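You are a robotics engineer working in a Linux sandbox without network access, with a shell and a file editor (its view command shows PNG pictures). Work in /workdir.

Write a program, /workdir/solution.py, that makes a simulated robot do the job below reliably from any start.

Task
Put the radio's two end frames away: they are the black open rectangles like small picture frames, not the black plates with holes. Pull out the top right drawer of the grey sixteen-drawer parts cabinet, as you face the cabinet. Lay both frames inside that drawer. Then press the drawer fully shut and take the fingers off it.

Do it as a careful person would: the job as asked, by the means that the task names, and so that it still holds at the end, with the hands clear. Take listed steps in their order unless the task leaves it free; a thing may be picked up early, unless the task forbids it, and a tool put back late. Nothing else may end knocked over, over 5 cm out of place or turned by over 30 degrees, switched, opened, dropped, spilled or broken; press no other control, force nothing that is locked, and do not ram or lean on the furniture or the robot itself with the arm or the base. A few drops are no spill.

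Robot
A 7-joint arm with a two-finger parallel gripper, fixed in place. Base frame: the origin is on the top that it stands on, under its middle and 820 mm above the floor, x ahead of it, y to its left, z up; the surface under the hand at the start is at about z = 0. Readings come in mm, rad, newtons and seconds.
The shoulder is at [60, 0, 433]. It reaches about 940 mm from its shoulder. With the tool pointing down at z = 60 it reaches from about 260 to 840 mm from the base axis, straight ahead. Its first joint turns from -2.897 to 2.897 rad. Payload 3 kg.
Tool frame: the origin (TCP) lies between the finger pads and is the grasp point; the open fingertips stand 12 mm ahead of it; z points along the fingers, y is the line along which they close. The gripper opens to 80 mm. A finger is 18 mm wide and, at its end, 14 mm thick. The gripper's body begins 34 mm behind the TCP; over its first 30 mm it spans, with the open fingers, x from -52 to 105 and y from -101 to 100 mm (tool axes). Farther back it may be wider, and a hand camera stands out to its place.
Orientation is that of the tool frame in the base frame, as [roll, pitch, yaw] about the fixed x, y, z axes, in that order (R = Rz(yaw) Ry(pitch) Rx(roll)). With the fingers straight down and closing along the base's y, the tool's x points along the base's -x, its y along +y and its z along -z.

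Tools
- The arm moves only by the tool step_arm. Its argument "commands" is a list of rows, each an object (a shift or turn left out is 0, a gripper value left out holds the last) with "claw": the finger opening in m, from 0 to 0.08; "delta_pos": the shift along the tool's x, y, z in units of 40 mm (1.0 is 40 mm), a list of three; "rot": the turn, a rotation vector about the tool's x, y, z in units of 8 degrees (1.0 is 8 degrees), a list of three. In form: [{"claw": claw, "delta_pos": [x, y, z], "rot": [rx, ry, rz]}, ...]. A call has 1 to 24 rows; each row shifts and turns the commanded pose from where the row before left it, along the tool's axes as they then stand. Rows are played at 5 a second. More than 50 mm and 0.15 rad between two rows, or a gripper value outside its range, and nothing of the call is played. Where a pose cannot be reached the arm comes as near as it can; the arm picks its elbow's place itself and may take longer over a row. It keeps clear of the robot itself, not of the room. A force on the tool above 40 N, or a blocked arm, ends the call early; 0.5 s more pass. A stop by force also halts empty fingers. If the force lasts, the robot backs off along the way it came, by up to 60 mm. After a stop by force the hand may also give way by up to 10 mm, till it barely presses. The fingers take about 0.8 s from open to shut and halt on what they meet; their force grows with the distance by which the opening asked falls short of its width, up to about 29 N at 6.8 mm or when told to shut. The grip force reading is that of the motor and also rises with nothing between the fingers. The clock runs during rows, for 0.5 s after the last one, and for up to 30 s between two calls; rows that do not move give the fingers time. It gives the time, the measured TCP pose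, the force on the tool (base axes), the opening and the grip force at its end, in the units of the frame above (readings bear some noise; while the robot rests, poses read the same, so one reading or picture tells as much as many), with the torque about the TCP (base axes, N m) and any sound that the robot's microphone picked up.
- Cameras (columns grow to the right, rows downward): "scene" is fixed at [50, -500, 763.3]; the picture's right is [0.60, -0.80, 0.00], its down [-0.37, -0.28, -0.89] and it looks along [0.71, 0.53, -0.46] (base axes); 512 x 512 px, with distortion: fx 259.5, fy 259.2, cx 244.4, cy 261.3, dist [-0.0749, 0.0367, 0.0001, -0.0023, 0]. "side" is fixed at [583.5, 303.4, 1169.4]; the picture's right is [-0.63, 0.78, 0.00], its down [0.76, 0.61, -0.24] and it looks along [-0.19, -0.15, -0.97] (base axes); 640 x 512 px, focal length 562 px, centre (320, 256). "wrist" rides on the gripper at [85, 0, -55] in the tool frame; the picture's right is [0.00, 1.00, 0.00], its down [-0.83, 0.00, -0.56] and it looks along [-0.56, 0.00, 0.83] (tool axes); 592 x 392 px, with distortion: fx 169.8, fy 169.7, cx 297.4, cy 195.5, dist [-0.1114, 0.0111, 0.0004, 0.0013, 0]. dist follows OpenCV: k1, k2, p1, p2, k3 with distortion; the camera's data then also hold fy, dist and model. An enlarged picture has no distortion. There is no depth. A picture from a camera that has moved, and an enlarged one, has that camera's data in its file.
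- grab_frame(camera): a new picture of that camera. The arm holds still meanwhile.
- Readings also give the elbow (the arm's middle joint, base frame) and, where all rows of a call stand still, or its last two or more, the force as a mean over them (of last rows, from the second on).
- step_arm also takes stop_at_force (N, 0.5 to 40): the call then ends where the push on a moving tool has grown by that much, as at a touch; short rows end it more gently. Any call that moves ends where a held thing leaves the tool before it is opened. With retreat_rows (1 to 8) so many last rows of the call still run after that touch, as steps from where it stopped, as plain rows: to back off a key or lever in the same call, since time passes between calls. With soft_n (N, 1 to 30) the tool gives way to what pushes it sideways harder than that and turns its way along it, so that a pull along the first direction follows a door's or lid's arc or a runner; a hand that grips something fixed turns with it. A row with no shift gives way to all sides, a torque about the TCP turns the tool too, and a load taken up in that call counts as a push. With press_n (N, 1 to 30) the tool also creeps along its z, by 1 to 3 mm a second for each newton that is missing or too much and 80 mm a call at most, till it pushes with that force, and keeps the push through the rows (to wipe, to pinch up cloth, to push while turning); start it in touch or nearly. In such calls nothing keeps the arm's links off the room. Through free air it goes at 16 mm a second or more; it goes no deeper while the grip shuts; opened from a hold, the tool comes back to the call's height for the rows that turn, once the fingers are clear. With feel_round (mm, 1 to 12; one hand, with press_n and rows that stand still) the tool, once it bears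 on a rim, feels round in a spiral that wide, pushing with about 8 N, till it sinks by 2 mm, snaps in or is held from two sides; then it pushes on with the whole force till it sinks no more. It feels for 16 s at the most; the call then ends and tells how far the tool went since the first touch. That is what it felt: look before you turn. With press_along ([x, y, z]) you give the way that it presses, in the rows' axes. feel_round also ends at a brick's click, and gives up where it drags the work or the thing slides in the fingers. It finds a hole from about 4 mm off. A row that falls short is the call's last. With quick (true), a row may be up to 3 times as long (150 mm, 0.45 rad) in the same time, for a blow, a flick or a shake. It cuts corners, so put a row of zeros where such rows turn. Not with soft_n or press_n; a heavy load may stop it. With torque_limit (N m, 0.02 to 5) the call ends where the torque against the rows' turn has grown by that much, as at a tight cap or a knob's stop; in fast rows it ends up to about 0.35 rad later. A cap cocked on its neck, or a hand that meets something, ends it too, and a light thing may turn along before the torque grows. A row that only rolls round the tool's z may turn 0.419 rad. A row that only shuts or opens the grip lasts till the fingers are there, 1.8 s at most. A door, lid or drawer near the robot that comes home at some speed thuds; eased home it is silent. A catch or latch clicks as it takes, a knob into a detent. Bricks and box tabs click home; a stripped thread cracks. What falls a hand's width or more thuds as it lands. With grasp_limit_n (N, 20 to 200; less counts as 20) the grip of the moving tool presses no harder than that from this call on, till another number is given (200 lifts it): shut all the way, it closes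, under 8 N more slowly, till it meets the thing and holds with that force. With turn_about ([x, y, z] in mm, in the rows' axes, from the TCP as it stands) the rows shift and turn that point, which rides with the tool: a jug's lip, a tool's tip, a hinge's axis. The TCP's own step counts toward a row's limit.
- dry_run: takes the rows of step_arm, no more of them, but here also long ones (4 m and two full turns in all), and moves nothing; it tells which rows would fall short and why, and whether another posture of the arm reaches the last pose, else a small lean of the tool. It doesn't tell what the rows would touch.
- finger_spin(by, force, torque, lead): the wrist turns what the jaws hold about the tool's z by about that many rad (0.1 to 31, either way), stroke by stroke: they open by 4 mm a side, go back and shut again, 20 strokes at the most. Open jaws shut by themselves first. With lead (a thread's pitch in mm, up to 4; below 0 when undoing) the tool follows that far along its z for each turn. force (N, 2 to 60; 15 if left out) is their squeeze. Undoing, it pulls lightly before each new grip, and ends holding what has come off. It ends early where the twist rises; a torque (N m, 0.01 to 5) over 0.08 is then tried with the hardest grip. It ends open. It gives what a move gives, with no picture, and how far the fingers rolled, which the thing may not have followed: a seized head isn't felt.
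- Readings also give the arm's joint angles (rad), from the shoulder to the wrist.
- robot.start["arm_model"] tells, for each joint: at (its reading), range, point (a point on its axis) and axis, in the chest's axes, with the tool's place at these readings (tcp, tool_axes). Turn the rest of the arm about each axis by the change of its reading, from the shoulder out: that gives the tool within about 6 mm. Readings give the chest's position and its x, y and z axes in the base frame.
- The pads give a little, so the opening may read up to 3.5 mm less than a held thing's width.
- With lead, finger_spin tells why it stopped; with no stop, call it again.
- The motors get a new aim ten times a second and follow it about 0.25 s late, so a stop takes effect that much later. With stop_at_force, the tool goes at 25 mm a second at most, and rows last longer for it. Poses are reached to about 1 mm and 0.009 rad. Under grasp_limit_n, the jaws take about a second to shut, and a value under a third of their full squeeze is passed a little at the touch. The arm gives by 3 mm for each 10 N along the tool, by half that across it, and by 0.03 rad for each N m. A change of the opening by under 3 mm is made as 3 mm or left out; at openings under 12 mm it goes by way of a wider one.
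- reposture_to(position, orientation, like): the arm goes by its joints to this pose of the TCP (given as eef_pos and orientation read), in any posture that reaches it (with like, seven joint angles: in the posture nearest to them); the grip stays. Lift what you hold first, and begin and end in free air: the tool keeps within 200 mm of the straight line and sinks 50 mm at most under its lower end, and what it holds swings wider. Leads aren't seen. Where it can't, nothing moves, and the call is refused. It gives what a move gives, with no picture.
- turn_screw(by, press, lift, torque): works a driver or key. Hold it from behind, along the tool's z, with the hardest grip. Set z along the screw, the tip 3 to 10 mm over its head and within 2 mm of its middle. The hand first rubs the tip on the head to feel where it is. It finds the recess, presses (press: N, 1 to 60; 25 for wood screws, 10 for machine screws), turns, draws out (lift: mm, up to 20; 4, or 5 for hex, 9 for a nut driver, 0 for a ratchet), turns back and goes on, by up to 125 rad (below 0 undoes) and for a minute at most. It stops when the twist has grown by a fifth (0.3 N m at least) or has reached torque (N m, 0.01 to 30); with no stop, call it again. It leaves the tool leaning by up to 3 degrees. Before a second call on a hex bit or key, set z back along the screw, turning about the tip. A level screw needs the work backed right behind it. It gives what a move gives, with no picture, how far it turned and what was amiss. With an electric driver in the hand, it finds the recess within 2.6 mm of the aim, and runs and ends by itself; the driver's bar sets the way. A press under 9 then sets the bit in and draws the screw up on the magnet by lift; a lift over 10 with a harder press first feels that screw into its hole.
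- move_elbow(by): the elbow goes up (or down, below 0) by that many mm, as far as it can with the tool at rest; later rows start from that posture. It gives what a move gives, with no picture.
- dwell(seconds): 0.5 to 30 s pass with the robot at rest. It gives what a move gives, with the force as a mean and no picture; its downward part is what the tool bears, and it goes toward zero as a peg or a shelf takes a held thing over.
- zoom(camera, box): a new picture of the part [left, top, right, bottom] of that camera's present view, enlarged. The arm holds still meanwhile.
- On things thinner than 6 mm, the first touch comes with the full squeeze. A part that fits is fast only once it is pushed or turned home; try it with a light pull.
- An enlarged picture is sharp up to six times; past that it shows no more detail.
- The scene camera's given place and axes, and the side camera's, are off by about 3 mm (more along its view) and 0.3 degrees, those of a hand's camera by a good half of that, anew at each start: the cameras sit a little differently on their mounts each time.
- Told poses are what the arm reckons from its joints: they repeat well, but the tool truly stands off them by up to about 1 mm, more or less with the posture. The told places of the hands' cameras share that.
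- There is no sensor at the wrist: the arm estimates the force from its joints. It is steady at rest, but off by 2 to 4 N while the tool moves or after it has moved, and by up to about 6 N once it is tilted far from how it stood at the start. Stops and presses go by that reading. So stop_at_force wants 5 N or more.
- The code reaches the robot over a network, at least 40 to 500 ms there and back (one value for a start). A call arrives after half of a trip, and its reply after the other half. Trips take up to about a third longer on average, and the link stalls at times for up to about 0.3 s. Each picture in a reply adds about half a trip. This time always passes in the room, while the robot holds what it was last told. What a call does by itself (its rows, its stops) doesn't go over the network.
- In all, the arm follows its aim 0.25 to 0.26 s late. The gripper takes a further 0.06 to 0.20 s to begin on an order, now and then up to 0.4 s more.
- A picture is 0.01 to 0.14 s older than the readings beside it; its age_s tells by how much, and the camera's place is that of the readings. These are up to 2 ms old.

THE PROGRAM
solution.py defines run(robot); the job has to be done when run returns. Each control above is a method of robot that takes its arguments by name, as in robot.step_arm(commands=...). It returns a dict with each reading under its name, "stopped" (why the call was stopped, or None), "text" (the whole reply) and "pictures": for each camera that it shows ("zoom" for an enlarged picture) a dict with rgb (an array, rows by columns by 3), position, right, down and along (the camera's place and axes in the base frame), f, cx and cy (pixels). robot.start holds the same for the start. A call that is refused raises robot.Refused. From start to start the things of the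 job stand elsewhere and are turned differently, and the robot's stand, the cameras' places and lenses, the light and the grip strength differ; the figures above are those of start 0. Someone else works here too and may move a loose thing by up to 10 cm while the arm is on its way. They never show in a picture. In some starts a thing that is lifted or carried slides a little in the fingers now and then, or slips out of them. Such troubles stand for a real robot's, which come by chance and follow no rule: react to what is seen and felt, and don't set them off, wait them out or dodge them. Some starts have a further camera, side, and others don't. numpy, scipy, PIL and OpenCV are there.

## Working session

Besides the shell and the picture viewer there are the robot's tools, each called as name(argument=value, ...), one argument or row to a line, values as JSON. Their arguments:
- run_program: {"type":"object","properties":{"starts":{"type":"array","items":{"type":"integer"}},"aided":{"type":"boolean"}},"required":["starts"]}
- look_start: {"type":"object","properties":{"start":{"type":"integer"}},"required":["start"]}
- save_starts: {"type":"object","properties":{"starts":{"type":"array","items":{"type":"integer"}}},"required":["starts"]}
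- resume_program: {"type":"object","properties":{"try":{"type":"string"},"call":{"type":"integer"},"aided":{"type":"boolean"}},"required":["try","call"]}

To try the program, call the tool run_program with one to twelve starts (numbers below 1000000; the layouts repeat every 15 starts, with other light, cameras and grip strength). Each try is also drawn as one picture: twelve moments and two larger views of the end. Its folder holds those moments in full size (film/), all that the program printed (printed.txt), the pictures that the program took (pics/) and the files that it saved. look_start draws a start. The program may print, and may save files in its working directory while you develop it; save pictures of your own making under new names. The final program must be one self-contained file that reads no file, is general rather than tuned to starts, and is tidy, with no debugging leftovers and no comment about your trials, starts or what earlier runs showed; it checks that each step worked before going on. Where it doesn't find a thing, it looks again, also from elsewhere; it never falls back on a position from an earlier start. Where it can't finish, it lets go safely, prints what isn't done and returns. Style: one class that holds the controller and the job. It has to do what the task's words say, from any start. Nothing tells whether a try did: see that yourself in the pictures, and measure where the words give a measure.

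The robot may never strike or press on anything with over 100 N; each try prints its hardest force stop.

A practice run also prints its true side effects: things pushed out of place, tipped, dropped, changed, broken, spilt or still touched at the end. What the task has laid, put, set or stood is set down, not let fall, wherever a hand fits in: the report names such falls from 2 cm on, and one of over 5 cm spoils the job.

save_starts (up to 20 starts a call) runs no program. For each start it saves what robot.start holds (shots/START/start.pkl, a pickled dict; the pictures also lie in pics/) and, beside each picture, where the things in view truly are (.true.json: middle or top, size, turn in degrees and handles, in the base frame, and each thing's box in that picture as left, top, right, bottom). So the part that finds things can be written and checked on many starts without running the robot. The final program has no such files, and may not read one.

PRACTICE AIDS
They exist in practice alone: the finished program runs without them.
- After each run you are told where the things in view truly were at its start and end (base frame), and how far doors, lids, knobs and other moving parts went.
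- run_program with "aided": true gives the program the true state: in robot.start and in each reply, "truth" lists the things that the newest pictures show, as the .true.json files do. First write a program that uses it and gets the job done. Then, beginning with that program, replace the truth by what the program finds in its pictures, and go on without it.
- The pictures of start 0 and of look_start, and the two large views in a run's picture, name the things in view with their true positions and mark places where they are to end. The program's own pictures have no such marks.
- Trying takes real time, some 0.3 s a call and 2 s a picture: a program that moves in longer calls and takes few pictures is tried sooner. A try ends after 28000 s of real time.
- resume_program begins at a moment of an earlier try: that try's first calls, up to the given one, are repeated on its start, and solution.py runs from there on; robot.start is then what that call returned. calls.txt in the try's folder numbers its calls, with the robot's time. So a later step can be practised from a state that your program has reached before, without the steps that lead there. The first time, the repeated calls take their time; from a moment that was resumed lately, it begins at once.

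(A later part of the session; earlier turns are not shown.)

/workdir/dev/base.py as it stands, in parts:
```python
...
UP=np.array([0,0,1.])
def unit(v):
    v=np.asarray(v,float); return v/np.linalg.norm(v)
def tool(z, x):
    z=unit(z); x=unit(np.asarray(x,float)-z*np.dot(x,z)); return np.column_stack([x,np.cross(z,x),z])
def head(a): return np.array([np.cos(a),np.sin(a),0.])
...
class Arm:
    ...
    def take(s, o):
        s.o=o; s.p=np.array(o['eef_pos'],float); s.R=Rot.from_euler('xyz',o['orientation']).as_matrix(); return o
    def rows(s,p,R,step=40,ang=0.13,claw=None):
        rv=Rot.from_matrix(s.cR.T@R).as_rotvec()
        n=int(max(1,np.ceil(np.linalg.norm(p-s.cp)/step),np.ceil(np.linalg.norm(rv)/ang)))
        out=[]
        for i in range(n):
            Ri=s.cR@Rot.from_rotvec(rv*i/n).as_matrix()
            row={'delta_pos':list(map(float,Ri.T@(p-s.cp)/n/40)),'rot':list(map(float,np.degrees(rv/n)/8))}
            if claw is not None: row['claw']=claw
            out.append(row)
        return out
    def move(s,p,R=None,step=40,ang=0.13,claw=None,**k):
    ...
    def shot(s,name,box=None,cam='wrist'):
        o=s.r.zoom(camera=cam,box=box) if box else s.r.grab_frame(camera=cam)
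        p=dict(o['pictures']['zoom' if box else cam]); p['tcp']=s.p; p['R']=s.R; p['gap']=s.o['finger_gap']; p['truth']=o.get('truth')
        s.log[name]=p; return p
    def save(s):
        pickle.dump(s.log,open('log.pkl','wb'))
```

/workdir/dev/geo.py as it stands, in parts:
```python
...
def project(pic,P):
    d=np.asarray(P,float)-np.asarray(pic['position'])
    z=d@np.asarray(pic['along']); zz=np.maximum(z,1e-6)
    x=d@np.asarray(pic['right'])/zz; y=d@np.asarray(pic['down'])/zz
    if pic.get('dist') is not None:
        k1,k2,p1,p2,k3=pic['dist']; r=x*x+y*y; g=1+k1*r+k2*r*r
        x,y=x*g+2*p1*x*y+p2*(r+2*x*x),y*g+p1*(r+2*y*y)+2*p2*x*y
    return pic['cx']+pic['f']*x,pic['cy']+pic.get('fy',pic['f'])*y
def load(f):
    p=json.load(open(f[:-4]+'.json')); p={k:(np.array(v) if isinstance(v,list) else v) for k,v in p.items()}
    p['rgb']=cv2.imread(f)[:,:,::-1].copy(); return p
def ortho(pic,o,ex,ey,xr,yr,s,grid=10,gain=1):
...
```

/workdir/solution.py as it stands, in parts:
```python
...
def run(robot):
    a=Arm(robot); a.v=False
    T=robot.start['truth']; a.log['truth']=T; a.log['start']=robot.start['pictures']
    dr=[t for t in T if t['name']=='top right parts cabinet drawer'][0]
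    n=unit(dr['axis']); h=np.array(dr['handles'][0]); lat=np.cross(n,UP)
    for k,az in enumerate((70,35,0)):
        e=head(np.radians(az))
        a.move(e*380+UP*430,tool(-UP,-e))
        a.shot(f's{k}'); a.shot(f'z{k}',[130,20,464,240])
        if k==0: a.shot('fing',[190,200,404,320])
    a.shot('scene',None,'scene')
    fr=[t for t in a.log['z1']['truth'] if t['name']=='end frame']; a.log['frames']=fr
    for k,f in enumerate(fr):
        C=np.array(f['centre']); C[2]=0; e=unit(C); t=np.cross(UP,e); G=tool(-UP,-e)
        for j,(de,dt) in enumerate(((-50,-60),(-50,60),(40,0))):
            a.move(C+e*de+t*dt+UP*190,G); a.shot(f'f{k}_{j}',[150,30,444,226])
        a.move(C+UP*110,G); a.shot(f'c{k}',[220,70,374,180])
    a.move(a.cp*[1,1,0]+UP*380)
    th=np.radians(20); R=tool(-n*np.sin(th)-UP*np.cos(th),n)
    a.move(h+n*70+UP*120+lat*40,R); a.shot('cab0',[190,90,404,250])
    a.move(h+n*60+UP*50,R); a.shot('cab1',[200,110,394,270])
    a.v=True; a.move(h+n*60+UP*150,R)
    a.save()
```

run_program(
  starts=[3,5,7,9,11,13],
  aided=true,
)

```text
start 3: the program ran to its end; ended at 35 s after 33 calls; force stops 0; side effects: none; picture: runs/005_start3/film.png
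truly, at the start (base frame, mm): top right parts cabinet drawer middle [141.0, 799.0, 248.0], slid to 0.0 (shut 0.0, open 125.0); end frame middle [335.0, 256.0, 4.0], turned -42.0 degrees; end frame middle [375.0, 475.0, 3.0], turned 152.0 degrees
truly, at the end (base frame, mm): top right parts cabinet drawer middle [141.0, 799.0, 248.0], slid to 0.0 (shut 0.0, open 125.0); end frame middle [335.0, 256.0, 4.0], turned -42.0 degrees; end frame middle [375.0, 475.0, 3.0], turned 152.0 degrees; red toroid core middle [40.0, 822.0, 235.0], turned -32.0 degrees; red toroid core middle [53.0, 850.0, 235.0], turned -35.0 degrees; top third parts cabinet drawer middle [73.0, 867.0, 248.0], slid to 0.0 (shut 0.0, open 125.0); red toroid core middle [74.0, 869.0, 235.0], turned -36.0 degrees; quartz crystal middle [112.0, 750.0, 160.0], turned -49.0 degrees; red toroid core middle [85.0, 896.0, 235.0], turned -60.0 degrees; second right parts cabinet drawer middle [141.0, 799.0, 175.0], slid to 0.0 (shut 0.0, open 125.0); quartz crystal middle [121.0, 785.0, 160.0], turned -31.0 degrees; spare control knob middle [35.0, 830.0, 165.0], turned -53.0 degrees; quartz crystal middle [140.0, 801.0, 160.0], turned -56.0 degrees; spare control knob middle [52.0, 850.0, 165.0], turned -48.0 degrees; top second parts cabinet drawer middle [4.0, 936.0, 248.0], slid to 0.0 (shut 0.0, open 125.0); second third parts cabinet drawer middle [73.0, 867.0, 175.0], slid to 0.0 (shut 0.0, open 125.0)
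truly, parts that move: top right parts cabinet drawer slides from 0 (shut) to 125 (open) mm: 0 at the start, 0 to 0 on the way, 0 at the end; clear screw box lid turns from 0 (shut) to 175 (open) degrees: 95 at the start, 95 to 95 on the way, 95 at the end; charger's contact lid turns from 0 (shut) to 110 (open) degrees: -0 at the start, -0 to -0 on the way, -0 at the end; top third parts cabinet drawer slides from 0 (shut) to 125 (open) mm: 0 at the start, 0 to 0 on the way, 0 at the end; top second parts cabinet drawer slides from 0 (shut) to 125 (open) mm: 0 at the start, 0 to 0 on the way, 0 at the end; second right parts cabinet drawer slides from 0 (shut) to 125 (open) mm: 0 at the start, 0 to 0 on the way, 0 at the end; second third parts cabinet drawer slides from 0 (shut) to 125 (open) mm: 0 at the start, 0 to 0 on the way, 0 at the end; second second parts cabinet drawer slides from 0 (shut) to 125 (open) mm: 0 at the start, 0 to 0 on the way, 0 at the end
move [ 40.6 697.6 413. ] err [0.6 0.6 1. ] [ 0.08 -0.18  0.28] F [2.9, 0.1, -0.1] gap 79.9 q [ 2.   0.4 -0.5  1.7 -0.1  0.9  0.9] stop None t 35.0

start 5: the program ran to its end; ended at 41 s after 33 calls; force stops 0; side effects: none; picture: runs/005_start5/film.png
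truly, at the start (base frame, mm): top right parts cabinet drawer middle [665.0, 365.0, 248.0], slid to 0.0 (shut 0.0, open 125.0); end frame middle [418.0, -156.0, 4.0], turned -87.0 degrees; end frame middle [605.0, -64.0, 3.0], turned -74.0 degrees
truly, at the end (base frame, mm): top right parts cabinet drawer middle [665.0, 365.0, 248.0], slid to 0.0 (shut 0.0, open 125.0); end frame middle [418.0, -156.0, 4.0], turned -87.0 degrees; top right parts cabinet drawer inside top [667.0, 365.0, 231.0], turned -90.0 degrees; end frame middle [605.0, -64.0, 3.0], turned -74.0 degrees; red toroid core middle [610.0, 453.0, 235.0], turned -77.0 degrees; red toroid core middle [639.0, 464.0, 235.0], turned -80.0 degrees; top third parts cabinet drawer middle [665.0, 462.0, 248.0], slid to 0.0 (shut 0.0, open 125.0); red toroid core middle [667.0, 461.0, 235.0], turned -81.0 degrees; quartz crystal middle [609.0, 351.0, 160.0], turned -94.0 degrees; red toroid core middle [694.0, 473.0, 235.0], turned -105.0 degrees; second right parts cabinet drawer middle [665.0, 365.0, 175.0], slid to 0.0 (shut 0.0, open 125.0); quartz crystal middle [641.0, 369.0, 160.0], turned -76.0 degrees; spare control knob middle [611.0, 462.0, 165.0], turned -98.0 degrees; spare control knob middle [638.0, 464.0, 165.0], turned -94.0 degrees; quartz crystal middle [665.0, 367.0, 160.0], turned -101.0 degrees; top second parts cabinet drawer middle [665.0, 559.0, 248.0], slid to 0.0 (shut 0.0, open 125.0)
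truly, parts that move: top right parts cabinet drawer slides from 0 (shut) to 125 (open) mm: 0 at the start, 0 to 0 on the way, 0 at the end; tester's sliding jaw slides from 0 (shut) to 6 (open) mm: -0 at the start, -0 to -0 on the way, -0 at the end; scale's tare key slides from 0 (shut) to 2 (open) mm: -0 at the start, -0 to -0 on the way, -0 at the end; charger's contact lid turns from 0 (shut) to 110 (open) degrees: -0 at the start, -0 to -0 on the way, -0 at the end; clear screw box lid turns from 0 (shut) to 175 (open) degrees: 95 at the start, 95 to 95 on the way, 95 at the end; top third parts cabinet drawer slides from 0 (shut) to 125 (open) mm: 0 at the start, 0 to 0 on the way, 0 at the end; top second parts cabinet drawer slides from 0 (shut) to 125 (open) mm: 0 at the start, 0 to 0 on the way, 0 at the end; second right parts cabinet drawer slides from 0 (shut) to 125 (open) mm: 0 at the start, 0 to 0 on the way, 0 at the end
move [522. 365. 413.] err [-0.2  0.2  0.5] [ 0.24 -0.18  0.09] F [2.4, -1.2, -1.5] gap 79.9 q [ 0.1  0.   0.6  2.2 -0.4  0.7  1. ] stop None t 40.5

start 7: the program ran to its end; ended at 28 s after 33 calls; force stops 0; side effects: none; picture: runs/005_start7/film.png
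truly, at the start (base frame, mm): top right parts cabinet drawer middle [212.0, 728.0, 248.0], slid to 0.0 (shut 0.0, open 125.0); end frame middle [406.0, 185.0, 4.0], turned -42.0 degrees; top right parts cabinet drawer inside top [213.0, 729.0, 231.0], turned -45.0 degrees; end frame middle [474.0, 330.0, 5.0], turned -143.0 degrees
truly, at the end (base frame, mm): top right parts cabinet drawer middle [212.0, 728.0, 248.0], slid to 0.0 (shut 0.0, open 125.0); end frame middle [406.0, 185.0, 4.0], turned -42.0 degrees; top right parts cabinet drawer inside top [213.0, 729.0, 231.0], turned -45.0 degrees; end frame middle [474.0, 330.0, 5.0], turned -143.0 degrees; red toroid core middle [111.0, 752.0, 235.0], turned -32.0 degrees; red toroid core middle [123.0, 780.0, 235.0], turned -35.0 degrees; top third parts cabinet drawer middle [143.0, 797.0, 248.0], slid to 0.0 (shut 0.0, open 125.0)
truly, parts that move: top right parts cabinet drawer slides from 0 (shut) to 125 (open) mm: 0 at the start, 0 to 0 on the way, 0 at the end; tester's sliding jaw slides from 0 (shut) to 6 (open) mm: -0 at the start, -0 to -0 on the way, -0 at the end; scale's tare key slides from 0 (shut) to 2 (open) mm: -0 at the start, -0 to -0 on the way, -0 at the end; scale's power key slides from 0 (shut) to 2 (open) mm: -0 at the start, -0 to -0 on the way, -0 at the end; top third parts cabinet drawer slides from 0 (shut) to 125 (open) mm: 0 at the start, 0 to 0 on the way, 0 at the end; second right parts cabinet drawer slides from 0 (shut) to 125 (open) mm: 0 at the start, 0 to 0 on the way, 0 at the end; charger's contact lid turns from 0 (shut) to 110 (open) degrees: -0 at the start, -0 to -0 on the way, -0 at the end; second third parts cabinet drawer slides from 0 (shut) to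 125 (open) mm: 0 at the start, 0 to 0 on the way, 0 at the end
move [111.6 626.6 413. ] err [-148.5 -124.1  113.7] [ -1.22 -18.37  -6.55] F [0.9, 1.2, 0.0] gap 80.1 q [-0.2 -1.4  1.   1.9  1.2  2.   0.3] stop None t 28.0

start 9: the program ran to its end; ended at 33 s after 33 calls; force stops 0; side effects: none; picture: runs/005_start9/film.png
truly, at the start (base frame, mm): top right parts cabinet drawer middle [665.0, 364.0, 248.0], slid to 0.0 (shut 0.0, open 125.0); end frame middle [418.0, -156.0, 4.0], turned -87.0 degrees; end frame middle [603.0, -3.0, 3.0], turned 68.0 degrees
truly, at the end (base frame, mm): top right parts cabinet drawer middle [665.0, 364.0, 248.0], slid to 0.0 (shut 0.0, open 125.0); end frame middle [418.0, -156.0, 4.0], turned -87.0 degrees; top right parts cabinet drawer inside top [667.0, 364.0, 231.0], turned -90.0 degrees; end frame middle [603.0, -3.0, 3.0], turned 68.0 degrees; red toroid core middle [610.0, 453.0, 235.0], turned -77.0 degrees; red toroid core middle [639.0, 464.0, 235.0], turned -80.0 degrees; top third parts cabinet drawer middle [665.0, 461.0, 248.0], slid to 0.0 (shut 0.0, open 125.0); red toroid core middle [667.0, 461.0, 235.0], turned -81.0 degrees; quartz crystal middle [609.0, 351.0, 160.0], turned -94.0 degrees; red toroid core middle [694.0, 473.0, 235.0], turned -105.0 degrees; second right parts cabinet drawer middle [665.0, 364.0, 175.0], slid to 0.0 (shut 0.0, open 125.0); quartz crystal middle [641.0, 369.0, 160.0], turned -76.0 degrees; spare control knob middle [612.0, 462.0, 165.0], turned -98.0 degrees; spare control knob middle [638.0, 464.0, 165.0], turned -94.0 degrees; quartz crystal middle [666.0, 367.0, 160.0], turned -101.0 degrees; top second parts cabinet drawer middle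 [665.0, 558.0, 248.0], slid to 0.0 (shut 0.0, open 125.0)
truly, parts that move: top right parts cabinet drawer slides from 0 (shut) to 125 (open) mm: 0 at the start, 0 to 0 on the way, 0 at the end; tester's sliding jaw slides from 0 (shut) to 6 (open) mm: -0 at the start, -0 to -0 on the way, -0 at the end; scale's tare key slides from 0 (shut) to 2 (open) mm: -0 at the start, -0 to -0 on the way, -0 at the end; charger's contact lid turns from 0 (shut) to 110 (open) degrees: -0 at the start, -0 to -0 on the way, -0 at the end; clear screw box lid turns from 0 (shut) to 175 (open) degrees: 95 at the start, 95 to 95 on the way, 95 at the end; top third parts cabinet drawer slides from 0 (shut) to 125 (open) mm: 0 at the start, 0 to 0 on the way, 0 at the end; top second parts cabinet drawer slides from 0 (shut) to 125 (open) mm: 0 at the start, 0 to 0 on the way, 0 at the end; second right parts cabinet drawer slides from 0 (shut) to 125 (open) mm: 0 at the start, 0 to 0 on the way, 0 at the end
move [522. 364. 413.] err [-0.2  0.7 -0.4] [-0.17  0.05  0.41] F [1.7, -1.0, 0.7] gap 79.9 q [ 0.5  0.   0.2  2.2 -0.4  0.7  0.9] stop None t 32.8

start 11: the program ran to its end; ended at 30 s after 33 calls; force stops 0; side effects: none; picture: runs/005_start11/film.png
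truly, at the start (base frame, mm): top right parts cabinet drawer middle [283.0, 657.0, 248.0], slid to 0.0 (shut 0.0, open 125.0); end frame middle [477.0, 115.0, 4.0], turned -42.0 degrees; end frame middle [538.0, 229.0, 6.0], turned 30.0 degrees
truly, at the end (base frame, mm): top right parts cabinet drawer middle [283.0, 657.0, 248.0], slid to 0.0 (shut 0.0, open 125.0); end frame middle [477.0, 115.0, 4.0], turned -42.0 degrees; top right parts cabinet drawer inside top [284.0, 658.0, 231.0], turned -45.0 degrees; end frame middle [538.0, 229.0, 6.0], turned 30.0 degrees; red toroid core middle [182.0, 681.0, 235.0], turned -32.0 degrees; red toroid core middle [194.0, 709.0, 235.0], turned -35.0 degrees; top third parts cabinet drawer middle [214.0, 726.0, 248.0], slid to 0.0 (shut 0.0, open 125.0); red toroid core middle [216.0, 727.0, 235.0], turned -36.0 degrees; quartz crystal middle [253.0, 608.0, 160.0], turned -49.0 degrees; red toroid core middle [226.0, 755.0, 235.0], turned -60.0 degrees; second right parts cabinet drawer middle [283.0, 657.0, 175.0], slid to 0.0 (shut 0.0, open 125.0); quartz crystal middle [262.0, 643.0, 160.0], turned -31.0 degrees; spare control knob middle [176.0, 688.0, 165.0], turned -53.0 degrees; spare control knob middle [193.0, 708.0, 165.0], turned -48.0 degrees; quartz crystal middle [281.0, 660.0, 160.0], turned -56.0 degrees; top second parts cabinet drawer middle [146.0, 794.0, 248.0], slid to 0.0 (shut 0.0, open 125.0)
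truly, parts that move: top right parts cabinet drawer slides from 0 (shut) to 125 (open) mm: 0 at the start, 0 to 0 on the way, 0 at the end; charger's contact lid turns from 0 (shut) to 110 (open) degrees: -0 at the start, -0 to -0 on the way, -0 at the end; top third parts cabinet drawer slides from 0 (shut) to 125 (open) mm: 0 at the start, 0 to 0 on the way, 0 at the end; second right parts cabinet drawer slides from 0 (shut) to 125 (open) mm: 0 at the start, 0 to 0 on the way, 0 at the end; tester's sliding jaw slides from 0 (shut) to 6 (open) mm: -0 at the start, -0 to -0 on the way, -0 at the end; scale's tare key slides from 0 (shut) to 2 (open) mm: -0 at the start, -0 to -0 on the way, -0 at the end; clear screw box lid turns from 0 (shut) to 175 (open) degrees: 95 at the start, 95 to 95 on the way, 95 at the end; top second parts cabinet drawer slides from 0 (shut) to 125 (open) mm: 0 at the start, 0 to 0 on the way, 0 at the end
move [181.6 556.6 413. ] err [-0.6 -0.3 -0.4] [ 0.1  -0.23  0.01] F [-1.4, -1.6, 0.6] gap 79.9 q [ 0.8 -0.   0.5  2.3 -0.3  0.7  0.8] stop None t 30.2

start 13: the program ran to its end; ended at 40 s after 33 calls; force stops 0; side effects: none; picture: runs/005_start13/film.png
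truly, at the start (base frame, mm): top right parts cabinet drawer middle [665.0, 364.0, 248.0], slid to 0.0 (shut 0.0, open 125.0); end frame middle [418.0, -156.0, 4.0], turned -87.0 degrees; end frame middle [597.0, -129.0, 4.0], turned 67.0 degrees; top third parts cabinet drawer middle [665.0, 461.0, 248.0], slid to 0.0 (shut 0.0, open 125.0); second right parts cabinet drawer middle [665.0, 364.0, 175.0], slid to 0.0 (shut 0.0, open 125.0); charger's contact lid middle [529.0, 235.0, 67.0], turned to -0.0 degrees (shut 0.0, open 110.0)
truly, at the end (base frame, mm): top right parts cabinet drawer middle [665.0, 364.0, 248.0], slid to 0.0 (shut 0.0, open 125.0); end frame middle [418.0, -156.0, 4.0], turned -87.0 degrees; end frame middle [597.0, -129.0, 4.0], turned 67.0 degrees; red toroid core middle [610.0, 453.0, 235.0], turned -77.0 degrees; red toroid core middle [639.0, 464.0, 235.0], turned -80.0 degrees; top third parts cabinet drawer middle [665.0, 461.0, 248.0], slid to 0.0 (shut 0.0, open 125.0); red toroid core middle [667.0, 461.0, 235.0], turned -81.0 degrees; quartz crystal middle [609.0, 351.0, 160.0], turned -94.0 degrees; red toroid core middle [694.0, 473.0, 235.0], turned -105.0 degrees; second right parts cabinet drawer middle [665.0, 364.0, 175.0], slid to 0.0 (shut 0.0, open 125.0); quartz crystal middle [641.0, 369.0, 160.0], turned -76.0 degrees; spare control knob middle [612.0, 462.0, 165.0], turned -98.0 degrees; quartz crystal middle [666.0, 367.0, 160.0], turned -101.0 degrees; spare control knob middle [638.0, 464.0, 165.0], turned -94.0 degrees; top second parts cabinet drawer middle [665.0, 558.0, 248.0], slid to 0.0 (shut 0.0, open 125.0); second third parts cabinet drawer middle [665.0, 461.0, 175.0], slid to 0.0 (shut 0.0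, open 125.0)
truly, parts that move: top right parts cabinet drawer slides from 0 (shut) to 125 (open) mm: 0 at the start, 0 to 0 on the way, 0 at the end; top third parts cabinet drawer slides from 0 (shut) to 125 (open) mm: 0 at the start, 0 to 0 on the way, 0 at the end; second right parts cabinet drawer slides from 0 (shut) to 125 (open) mm: 0 at the start, 0 to 0 on the way, 0 at the end; charger's contact lid turns from 0 (shut) to 110 (open) degrees: -0 at the start, -0 to -0 on the way, -0 at the end; tester's sliding jaw slides from 0 (shut) to 6 (open) mm: -0 at the start, -0 to -0 on the way, -0 at the end; scale's tare key slides from 0 (shut) to 2 (open) mm: -0 at the start, -0 to -0 on the way, -0 at the end; clear screw box lid turns from 0 (shut) to 175 (open) degrees: 95 at the start, 95 to 95 on the way, 95 at the end; bench power switch turns from -12 (shut) to 12 (open) degrees: 12 at the start, 12 to 12 on the way, 12 at the end
move [522. 364. 413.] err [ 0.8 -0.5 -0.1] [ 0.12 -0.29  0.09] F [0.7, -0.1, -1.3] gap 79.9 q [ 0.8  0.  -0.1  2.2 -0.3  0.7  0.9] stop None t 39.5
```

```bash
cd /workdir; python3 -c "
import pickle
for i in range(20):
    s=pickle.load(open(f'shots/{i}/start.pkl','rb'))
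    print(i,s['eef_pos'],s['joint angles'],s['elbow'])
"; cd dev; cat > t3.py <<'EOF'
from geo import *
L=pickle.load(open('../runs/005_start9/log.pkl','rb')); L2=pickle.load(open('../runs/005_start3/log.pkl','rb'))
names=[(L,'s0'),(L,'s1'),(L,'z2'),(L2,'s0'),(L2,'z1'),(L2,'fing'),(L,'f1_0'),(L,'c1'),(L,'cab0')]
ims=[]
for l,n in names:
    t=np.zeros((393,592,3),'u1'); i=l[n]['rgb'][:393,:592,::-1]; t[:i.shape[0],:i.shape[1]]=i; ims.append(t); print(n,l[n]['f'],i.shape)
cv2.imwrite('m.png',np.vstack([np.hstack(ims[k:k+3]) for k in (0,3,6)]))
EOF
python3 t3.py
```

```text
0 [395.9, -49.7, 558.3] [0.03, -0.702, -0.127, 2.382, -0.082, 1.459, -0.059] [-80.8, -15.0, 727.0]
1 [402.2, 307.3, 505.6] [0.693, -0.311, 0.035, 2.211, 0.012, 1.241, 0.721] [43.9, -9.1, 759.1]
2 [465.7, 166.5, 606.1] [0.326, -0.374, 0.051, 2.012, 0.017, 1.501, 0.372] [22.0, -8.1, 757.1]
3 [-59.3, 384.3, 597.8] [1.443, -0.518, 0.323, 2.126, 0.157, 1.513, 1.716] [22.9, -85.1, 746.0]
4 [402.9, 288.4, 518.2] [0.651, -0.351, 0.044, 2.218, 0.016, 1.274, 0.689] [33.0, -16.0, 758.0]
5 [503.6, -75.4, 544.4] [-0.148, -0.349, -0.016, 2.149, -0.005, 1.342, -0.164] [29.1, 3.2, 757.8]
6 [343.0, 414.0, 509.2] [0.911, -0.185, 0.056, 2.077, 0.01, 1.25, 0.962] [70.0, 20.8, 758.9]
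7 [-82.8, 325.8, 560.3] [0.677, -1.121, 0.764, 2.279, 0.689, 1.784, 1.243] [-177.0, -118.0, 623.9]
8 [361.3, 274.9, 551.1] [0.677, -0.482, 0.051, 2.246, 0.024, 1.375, 0.717] [0.2, -43.1, 750.9]
9 [375.3, -39.5, 528.0] [0.175, -0.799, -0.22, 2.508, -0.157, 1.422, 0.044] [-104.9, -47.0, 711.0]
10 [-7.6, 375.6, 558.9] [1.21, -0.625, 0.407, 2.283, 0.236, 1.447, 1.517] [-14.1, -104.0, 733.9]
11 [27.4, 513.8, 601.8] [0.705, -0.218, 0.826, 1.789, 0.161, 1.503, 1.506] [9.8, 37.1, 753.9]
12 [420.0, 268.5, 545.1] [0.602, -0.353, 0.033, 2.149, 0.01, 1.344, 0.632] [31.9, -16.0, 757.9]
13 [424.9, 250.7, 499.4] [0.562, -0.361, 0.037, 2.276, 0.014, 1.229, 0.59] [29.1, -16.0, 758.1]
14 [453.7, 120.6, 578.6] [0.218, -0.466, 0.063, 2.162, 0.028, 1.443, 0.272] [-8.0, -10.0, 752.1]
15 [478.2, -133.1, 564.3] [-0.288, -0.382, -0.016, 2.129, -0.007, 1.396, -0.304] [19.9, 10.0, 757.1]
16 [470.7, 259.0, 558.9] [0.51, -0.241, 0.045, 2.009, 0.012, 1.374, 0.552] [61.9, 4.8, 760.0]
17 [63.2, 375.9, 558.7] [1.211, -0.609, 0.267, 2.302, 0.154, 1.429, 1.41] [-1.1, -100.1, 738.2]
18 [-105.9, 466.3, 506.8] [1.183, -0.264, 0.663, 2.098, 0.169, 1.257, 1.775] [6.0, 1.0, 755.0]
19 [403.6, 75.8, 504.8] [0.325, -0.663, -0.087, 2.496, -0.054, 1.306, 0.271] [-61.1, -48.0, 733.0]
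s0 169.8 (392, 592, 3)
s1 169.8 (392, 592, 3)
z2 221.8 (393, 592, 3)
s0 169.8 (392, 592, 3)
z1 221.8 (393, 592, 3)
fing 414.8 (393, 592, 3)
f1_0 263.4 (393, 592, 3)
c1 540.2 (393, 592, 3)
cab0 379.8 (393, 592, 3)
```

View /workdir/dev/m.png

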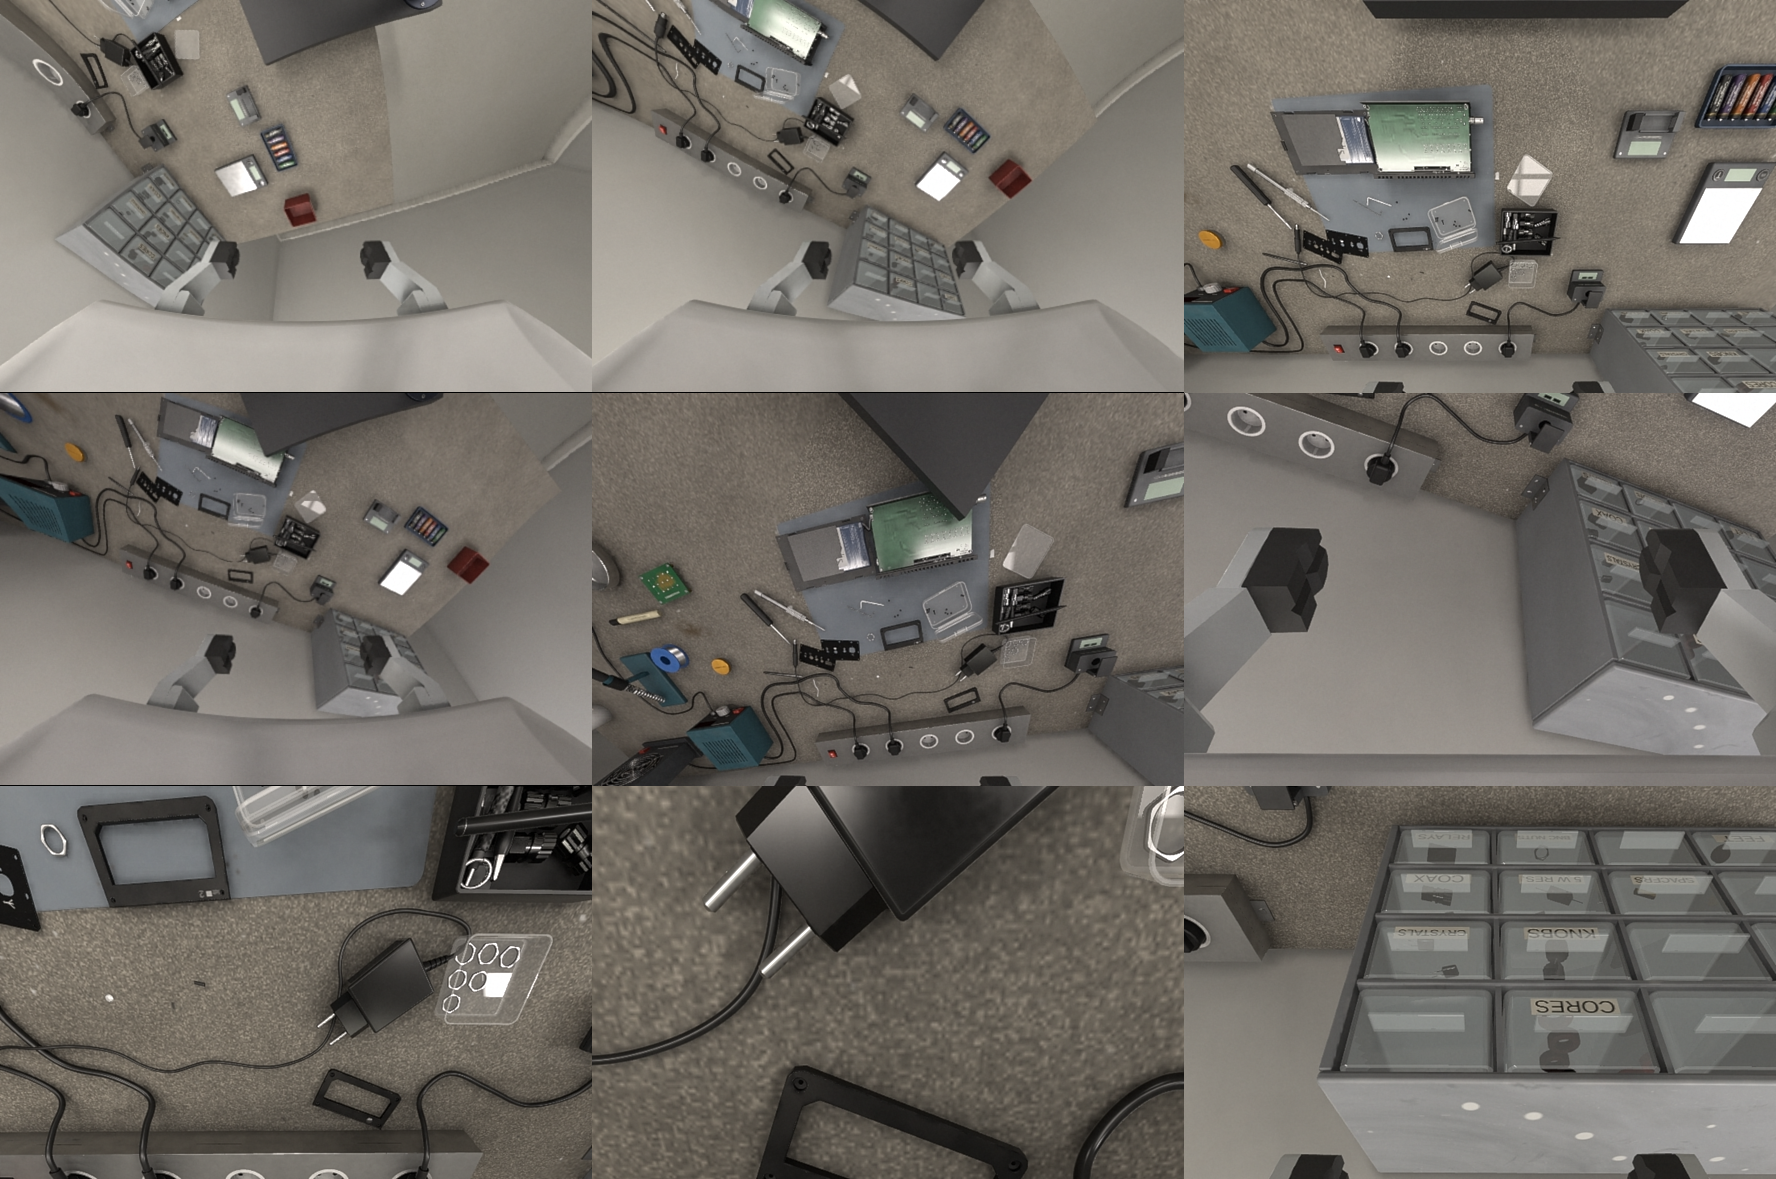

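```bash
cd /workdir/dev; cat > t4.py <<'EOF'
from geo import *
ims=[]
for st in (3,9,5):
    L=pickle.load(open(f'../runs/005_start{st}/log.pkl','rb')); p=L['fing']
    print(p['R'].T@(p['position']-p['tcp']),p['R'].T@p['along'],p['R'].T@p['right'],p['gap'])
    S=4; im=cv2.resize(cv2.convertScaleAbs(p['rgb'][:,:,::-1],alpha=1.6),None,fx=S,fy=S,interpolation=cv2.INTER_CUBIC)
    for s in (-1,1):
        g=p['gap']/2
        pts=[(9,g,12),(9,g+9.5,12),(9,g+9.5,-5.5),(9,g,-5.5),(-9,g,-5.5),(-9,g+9.5,-5.5),(9,g+14.5,12),(9,g+14.5,-5.5)]
        for q in pts:
            u,v=project(p,p['tcp']+p['R']@(np.array(q)*[1,s,1])); cv2.circle(im,(int((u+.5)*S),int((v+.5)*S)),3,(0,0,255),-1)
    ims.append(np.vstack([im[120*S:260*S,20*S:160*S],im[120*S:260*S,430*S:570*S]]))
cv2.imwrite('m.png',cv2.resize(np.hstack(ims),None,fx=.8,fy=.8,interpolation=cv2.INTER_AREA))
EOF
python3 t4.py
```

```text
[ 84.54542861   0.59906677 -55.66885682] [-0.56446265 -0.00406596  0.82552831] [-0.00322181  1.00004548  0.00279913] 79.9
[ 85.40987774  -0.7553157  -54.82693026] [-0.56557629  0.00156628  0.82467019] [-6.72653968e-04  9.99998038e-01 -2.39399717e-03] 79.9
[ 84.25731726  -0.43761282 -55.1674087 ] [-0.56305065  0.00113042  0.82642903] [ 9.00509348e-04  1.00003856e+00 -7.94584954e-04] 79.9
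```

View /workdir/dev/m.png

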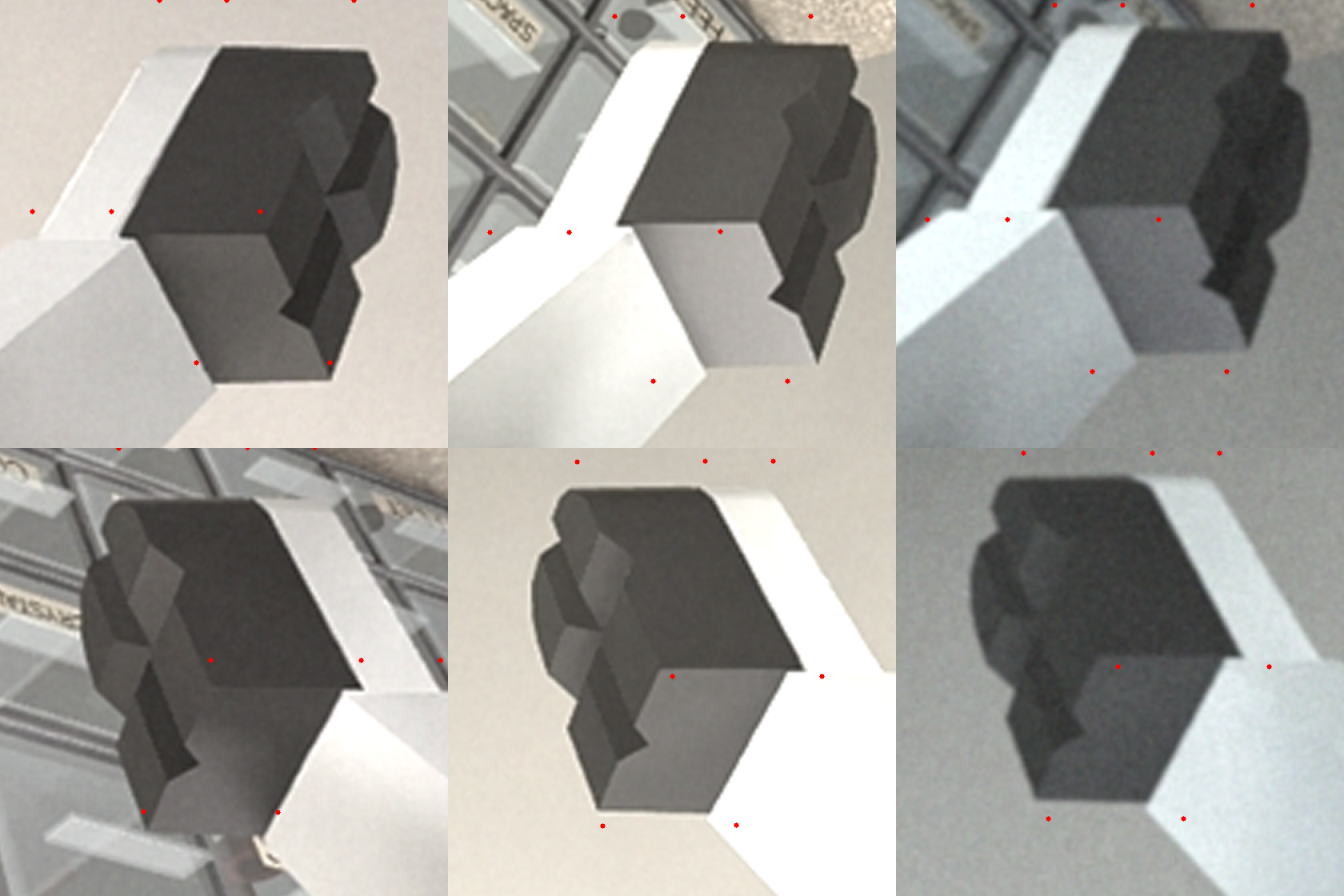

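```bash
cd /workdir/dev; cat > t5.py <<'EOF'
from geo import *
L=pickle.load(open('../runs/005_start9/log.pkl','rb'))
for k in ('s0','s2','f0_0','f1_2','c1','cab0'):
    p=L[k]; print(k,np.round(p['R'].T@(p['position']-p['tcp']),1),np.round(p['R'].T@p['along'],4),np.round(p['R'].T@p['right'],4))
d='../runs/004_start0/pics/'
a=np.radians(-87); ex=np.array([np.cos(a),np.sin(a),0]); ey=np.array([np.sin(a),-np.cos(a),0])
i1=ortho(load(d+'026_zoom.png'),[418,-106,7],ex,ey,(-55,55),(-35,35),7,10,2.2)
a=np.radians(77); ex=np.array([np.cos(a),np.sin(a),0]); ey=np.array([np.sin(a),-np.cos(a),0])
i2=ortho(load(d+'051_zoom.png'),[587,-86,6.5],ex,ey,(-55,55),(-35,35),7,10,2.2)
i3=ortho(L['start']['side'],[592,364,297.5],[0,1,0],[1,0,0],(-80,360),(-40,180),1.75,20,1.2)
L=pickle.load(open('../runs/005_start13/log.pkl','rb'))
i4=ortho(L['start']['side'],[592,364,297.5],[0,1,0],[1,0,0],(-80,360),(-40,180),1.75,20,1.2)
cv2.imwrite('m.png',np.vstack([np.hstack([i1,i2]),np.hstack([i3,i4])[:,:1540]]))
EOF
python3 t5.py
```

```text
s0 [ 85.4  -0.7 -54.8] [-0.5649  0.0012  0.8252] [-3.0000e-04  1.0001e+00 -1.7000e-03]
s2 [ 84.4  -0.3 -54.9] [-0.5637 -0.0013  0.8259] [-1.e-03  1.e+00  8.e-04]
f0_0 [ 83.8   0.5 -55.2] [-0.5637 -0.001   0.8259] [4.0e-04 1.0e+00 1.4e-03]
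f1_2 [ 84.9  -0.4 -55.1] [-5.646e-01 -1.000e-04  8.254e-01] [-1.e-04  1.e+00 -0.e+00]
c1 [ 84.8  -0.6 -55.3] [-5.617e-01  8.000e-04  8.273e-01] [-0.      1.     -0.0011]
cab0 [ 84.8  -0.4 -55.2] [-0.5625  0.001   0.8268] [-6.0e-04  1.0e+00 -1.4e-03]
```

View /workdir/dev/m.png

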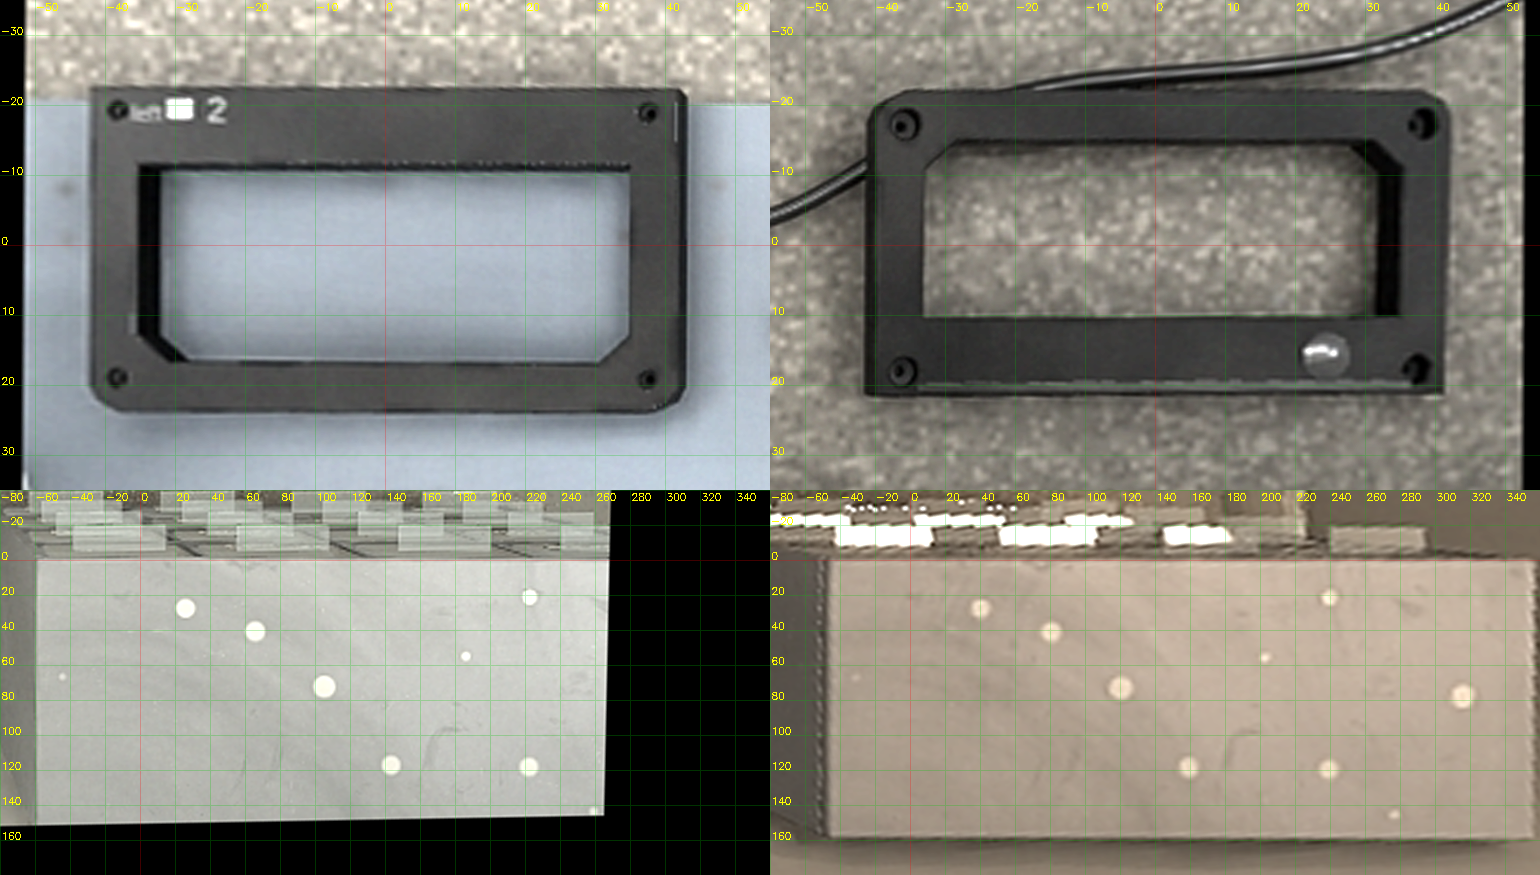

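```bash
cd /workdir/dev; cat > t6.py <<'EOF'
from geo import *
def cloud(a,b,C,half=170):
    base=b['position']-a['position']; ex=base*[1,1,0]; B=np.linalg.norm(ex); ex/=B; ey=np.array([-ex[1],ex[0],0])
    xs=np.arange(-half-80,half); ys=np.arange(-half,half)
    P=C*[1,1,0]+xs[None,:,None]*ex+ys[:,None,None]*ey
    ims=[];oks=[]
    for p in (a,b):
        u,v=project(p,P); g=np.log(p['rgb'].astype('f4').mean(2)+10)
        im=cv2.remap(g,u.astype('f4'),v.astype('f4'),cv2.INTER_LINEAR)
        ok=(u>0)&(v>0)&(u<591)&(v<391)&((v-p['cy'])/p['f']<.22); oks.append(ok)
        ims.append(np.clip((im-2.3)*75,0,255).astype('u1')*ok)
    d=cv2.StereoSGBM_create(-4,96,5,200,1600,1,0,8,40,2,cv2.STEREO_SGBM_MODE_HH).compute(ims[0].astype('u1'),ims[1].astype('u1'))/16
    ok=(d>-4.5)&oks[0]; H=a['position'][2]; h=H*d/(B+d)
    Q=a['position']+(P-a['position'])*(1-h/H)[...,None]
    return Q[ok]
out=[]
for st,k in ((9,0),(9,1),(5,1),(3,1),(11,1),(13,1)):
    L=pickle.load(open(f'../runs/005_start{st}/log.pkl','rb')); C=np.array(L['frames'][k]['centre'])
    Q=cloud(L[f'f{k}_0'],L[f'f{k}_1'],C)
    g=np.full((170,170),-20.); ij=np.floor((Q[:,:2]-C[:2]+170)/2).astype(int); m=((ij>=0)&(ij<170)).all(1)
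    np.maximum.at(g,(ij[m,0],ij[m,1]),Q[m,2])
    col=cv2.applyColorMap(np.clip(g*2.55,0,255).astype('u1'),cv2.COLORMAP_TURBO); col[g<-10]=128
    col=cv2.resize(col,(340,340),interpolation=0)
    o=ortho(L[f'f{k}_2'],C*[1,1,0],[0,1,0],[1,0,0],(-170,170),(-170,170),1,0,1.5)
    out.append(np.vstack([o,col]))
bar=cv2.applyColorMap(np.tile(np.linspace(0,255,2040),(20,1)).astype('u1'),cv2.COLORMAP_TURBO)
for h in range(0,100,10): cv2.putText(bar,f'|{h}',(int(h*20.4),14),0,.5,(255,255,255),1)
cv2.imwrite('m.png',np.vstack([np.hstack(out),bar]))
EOF
python3 t6.py
```

```text
(no output)
```

View /workdir/dev/m.png

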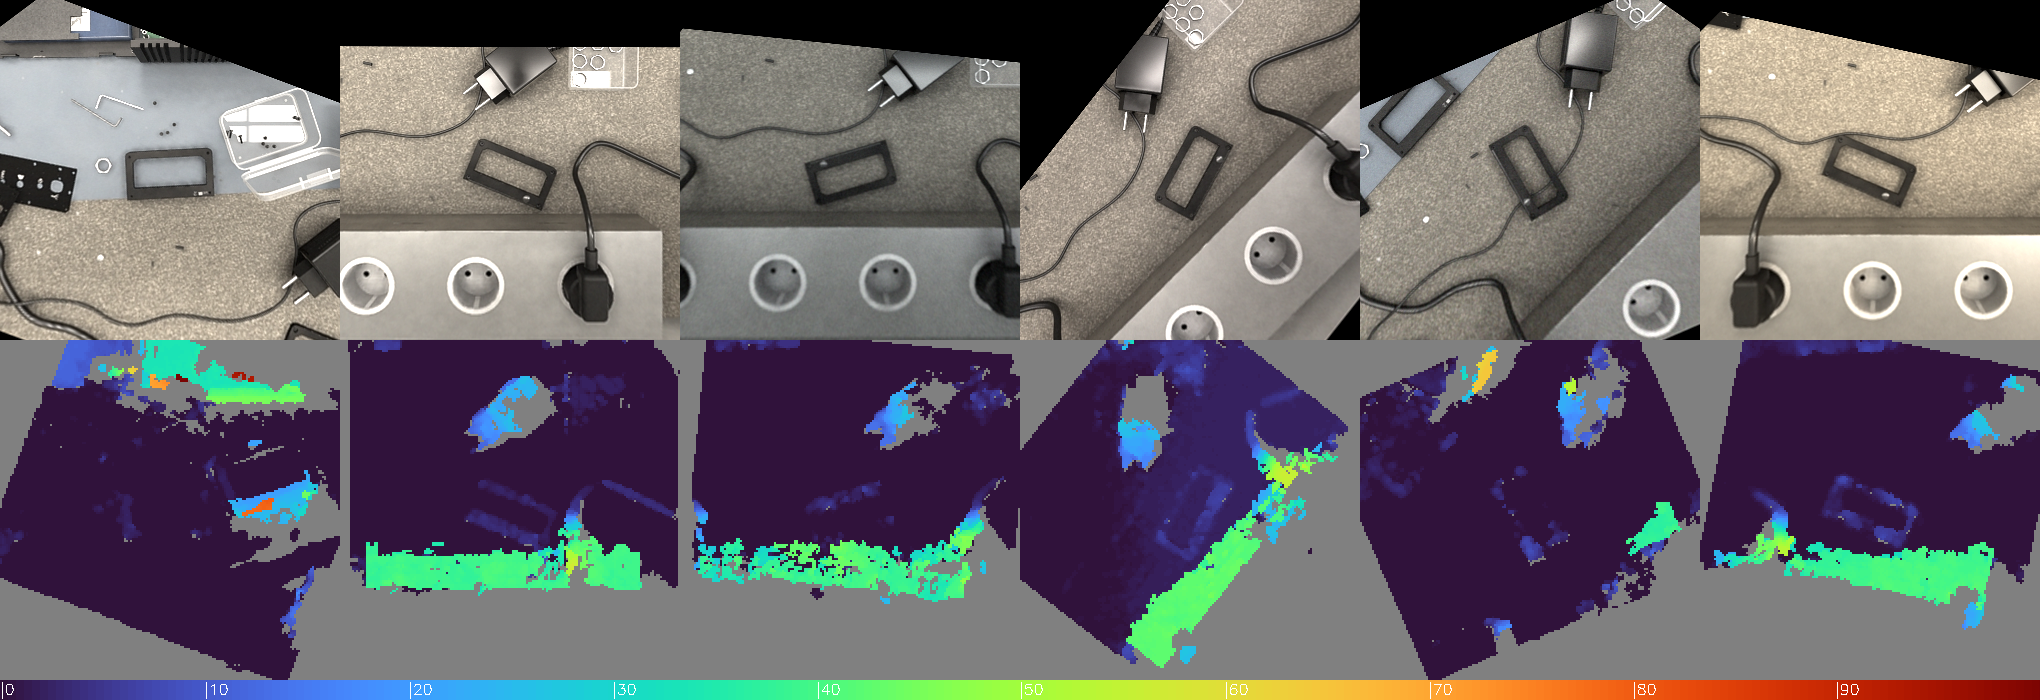

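```bash
cd /workdir; cat > dev/exp5.py <<'EOF'
def pitched(e,deg):
    t=np.radians(deg); return tool(e*np.sin(t)-UP*np.cos(t),-e)
SH=np.array([60.,0,0])
def run(robot):
    a=Arm(robot); a.v=False
    T=robot.start['truth']; a.log['truth']=T; a.log['start']=robot.start['pictures']
    dr=[t for t in T if t['name']=='top right parts cabinet drawer'][0]
    n=unit(dr['axis']); h=np.array(dr['handles'][0]); lat=np.cross(n,UP)
    for k,az in enumerate((70,35,0)):
        e=head(np.radians(az)); p=SH+e*370+UP*500; R=pitched(e,15)
        if k==0:
            o=a.take(robot.reposture_to(position=list(p),orientation=list(Rot.from_matrix(R).as_euler('xyz')),like=[np.radians(az),-0.4,0,2.3,0,1.0,0]))
            a.cp=p; a.cR=R; print(np.round(a.p-p,1),o['joint angles'],o['time'],o['stopped'])
            a.shot('fing',[190,200,404,320])
        else: a.move(p,R)
        a.shot(f's{k}'); a.shot(f'z{k}',[170,40,424,200])
    fr=[t for t in a.log['z1']['truth'] if t['name']=='end frame']; a.log['frames']=fr
    a.move(a.cp,claw=0.02); a.shot('fing2',[240,210,354,300])
    for k,f in enumerate(fr):
        C=np.array(f['centre']); C[2]=0; e=unit(C-SH); t=np.cross(UP,e); G=tool(-UP,-e)
        for j,(de,dt) in enumerate(((20,-30),(20,30),(-30,30))):
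            a.move(C+e*de+t*dt+UP*220,G); a.shot(f'f{k}_{j}',[150,15,444,230])
        a.move(C+UP*130+e*35,G); a.shot(f'c{k}',[230,60,364,170])
    a.move(a.cp*[1,1,0]+UP*380)
    R=pitched(-n,20)
    a.move(h+n*70+UP*120+lat*90,R); a.shot('cab0',[190,90,404,250])
    a.move(h+n*60+UP*70,R); a.shot('cab1',[200,110,394,270])
    a.save()
    if abs(h[1]-365)<.1:
        for q in ([0,0,-30],[0,0,-0.1],[-30,0,0]):
            o=robot.dry_run(commands=[{'delta_pos':q}]); print(o)
EOF
cat dev/base.py dev/exp5.py > solution.py
```

```text
(no output)
```

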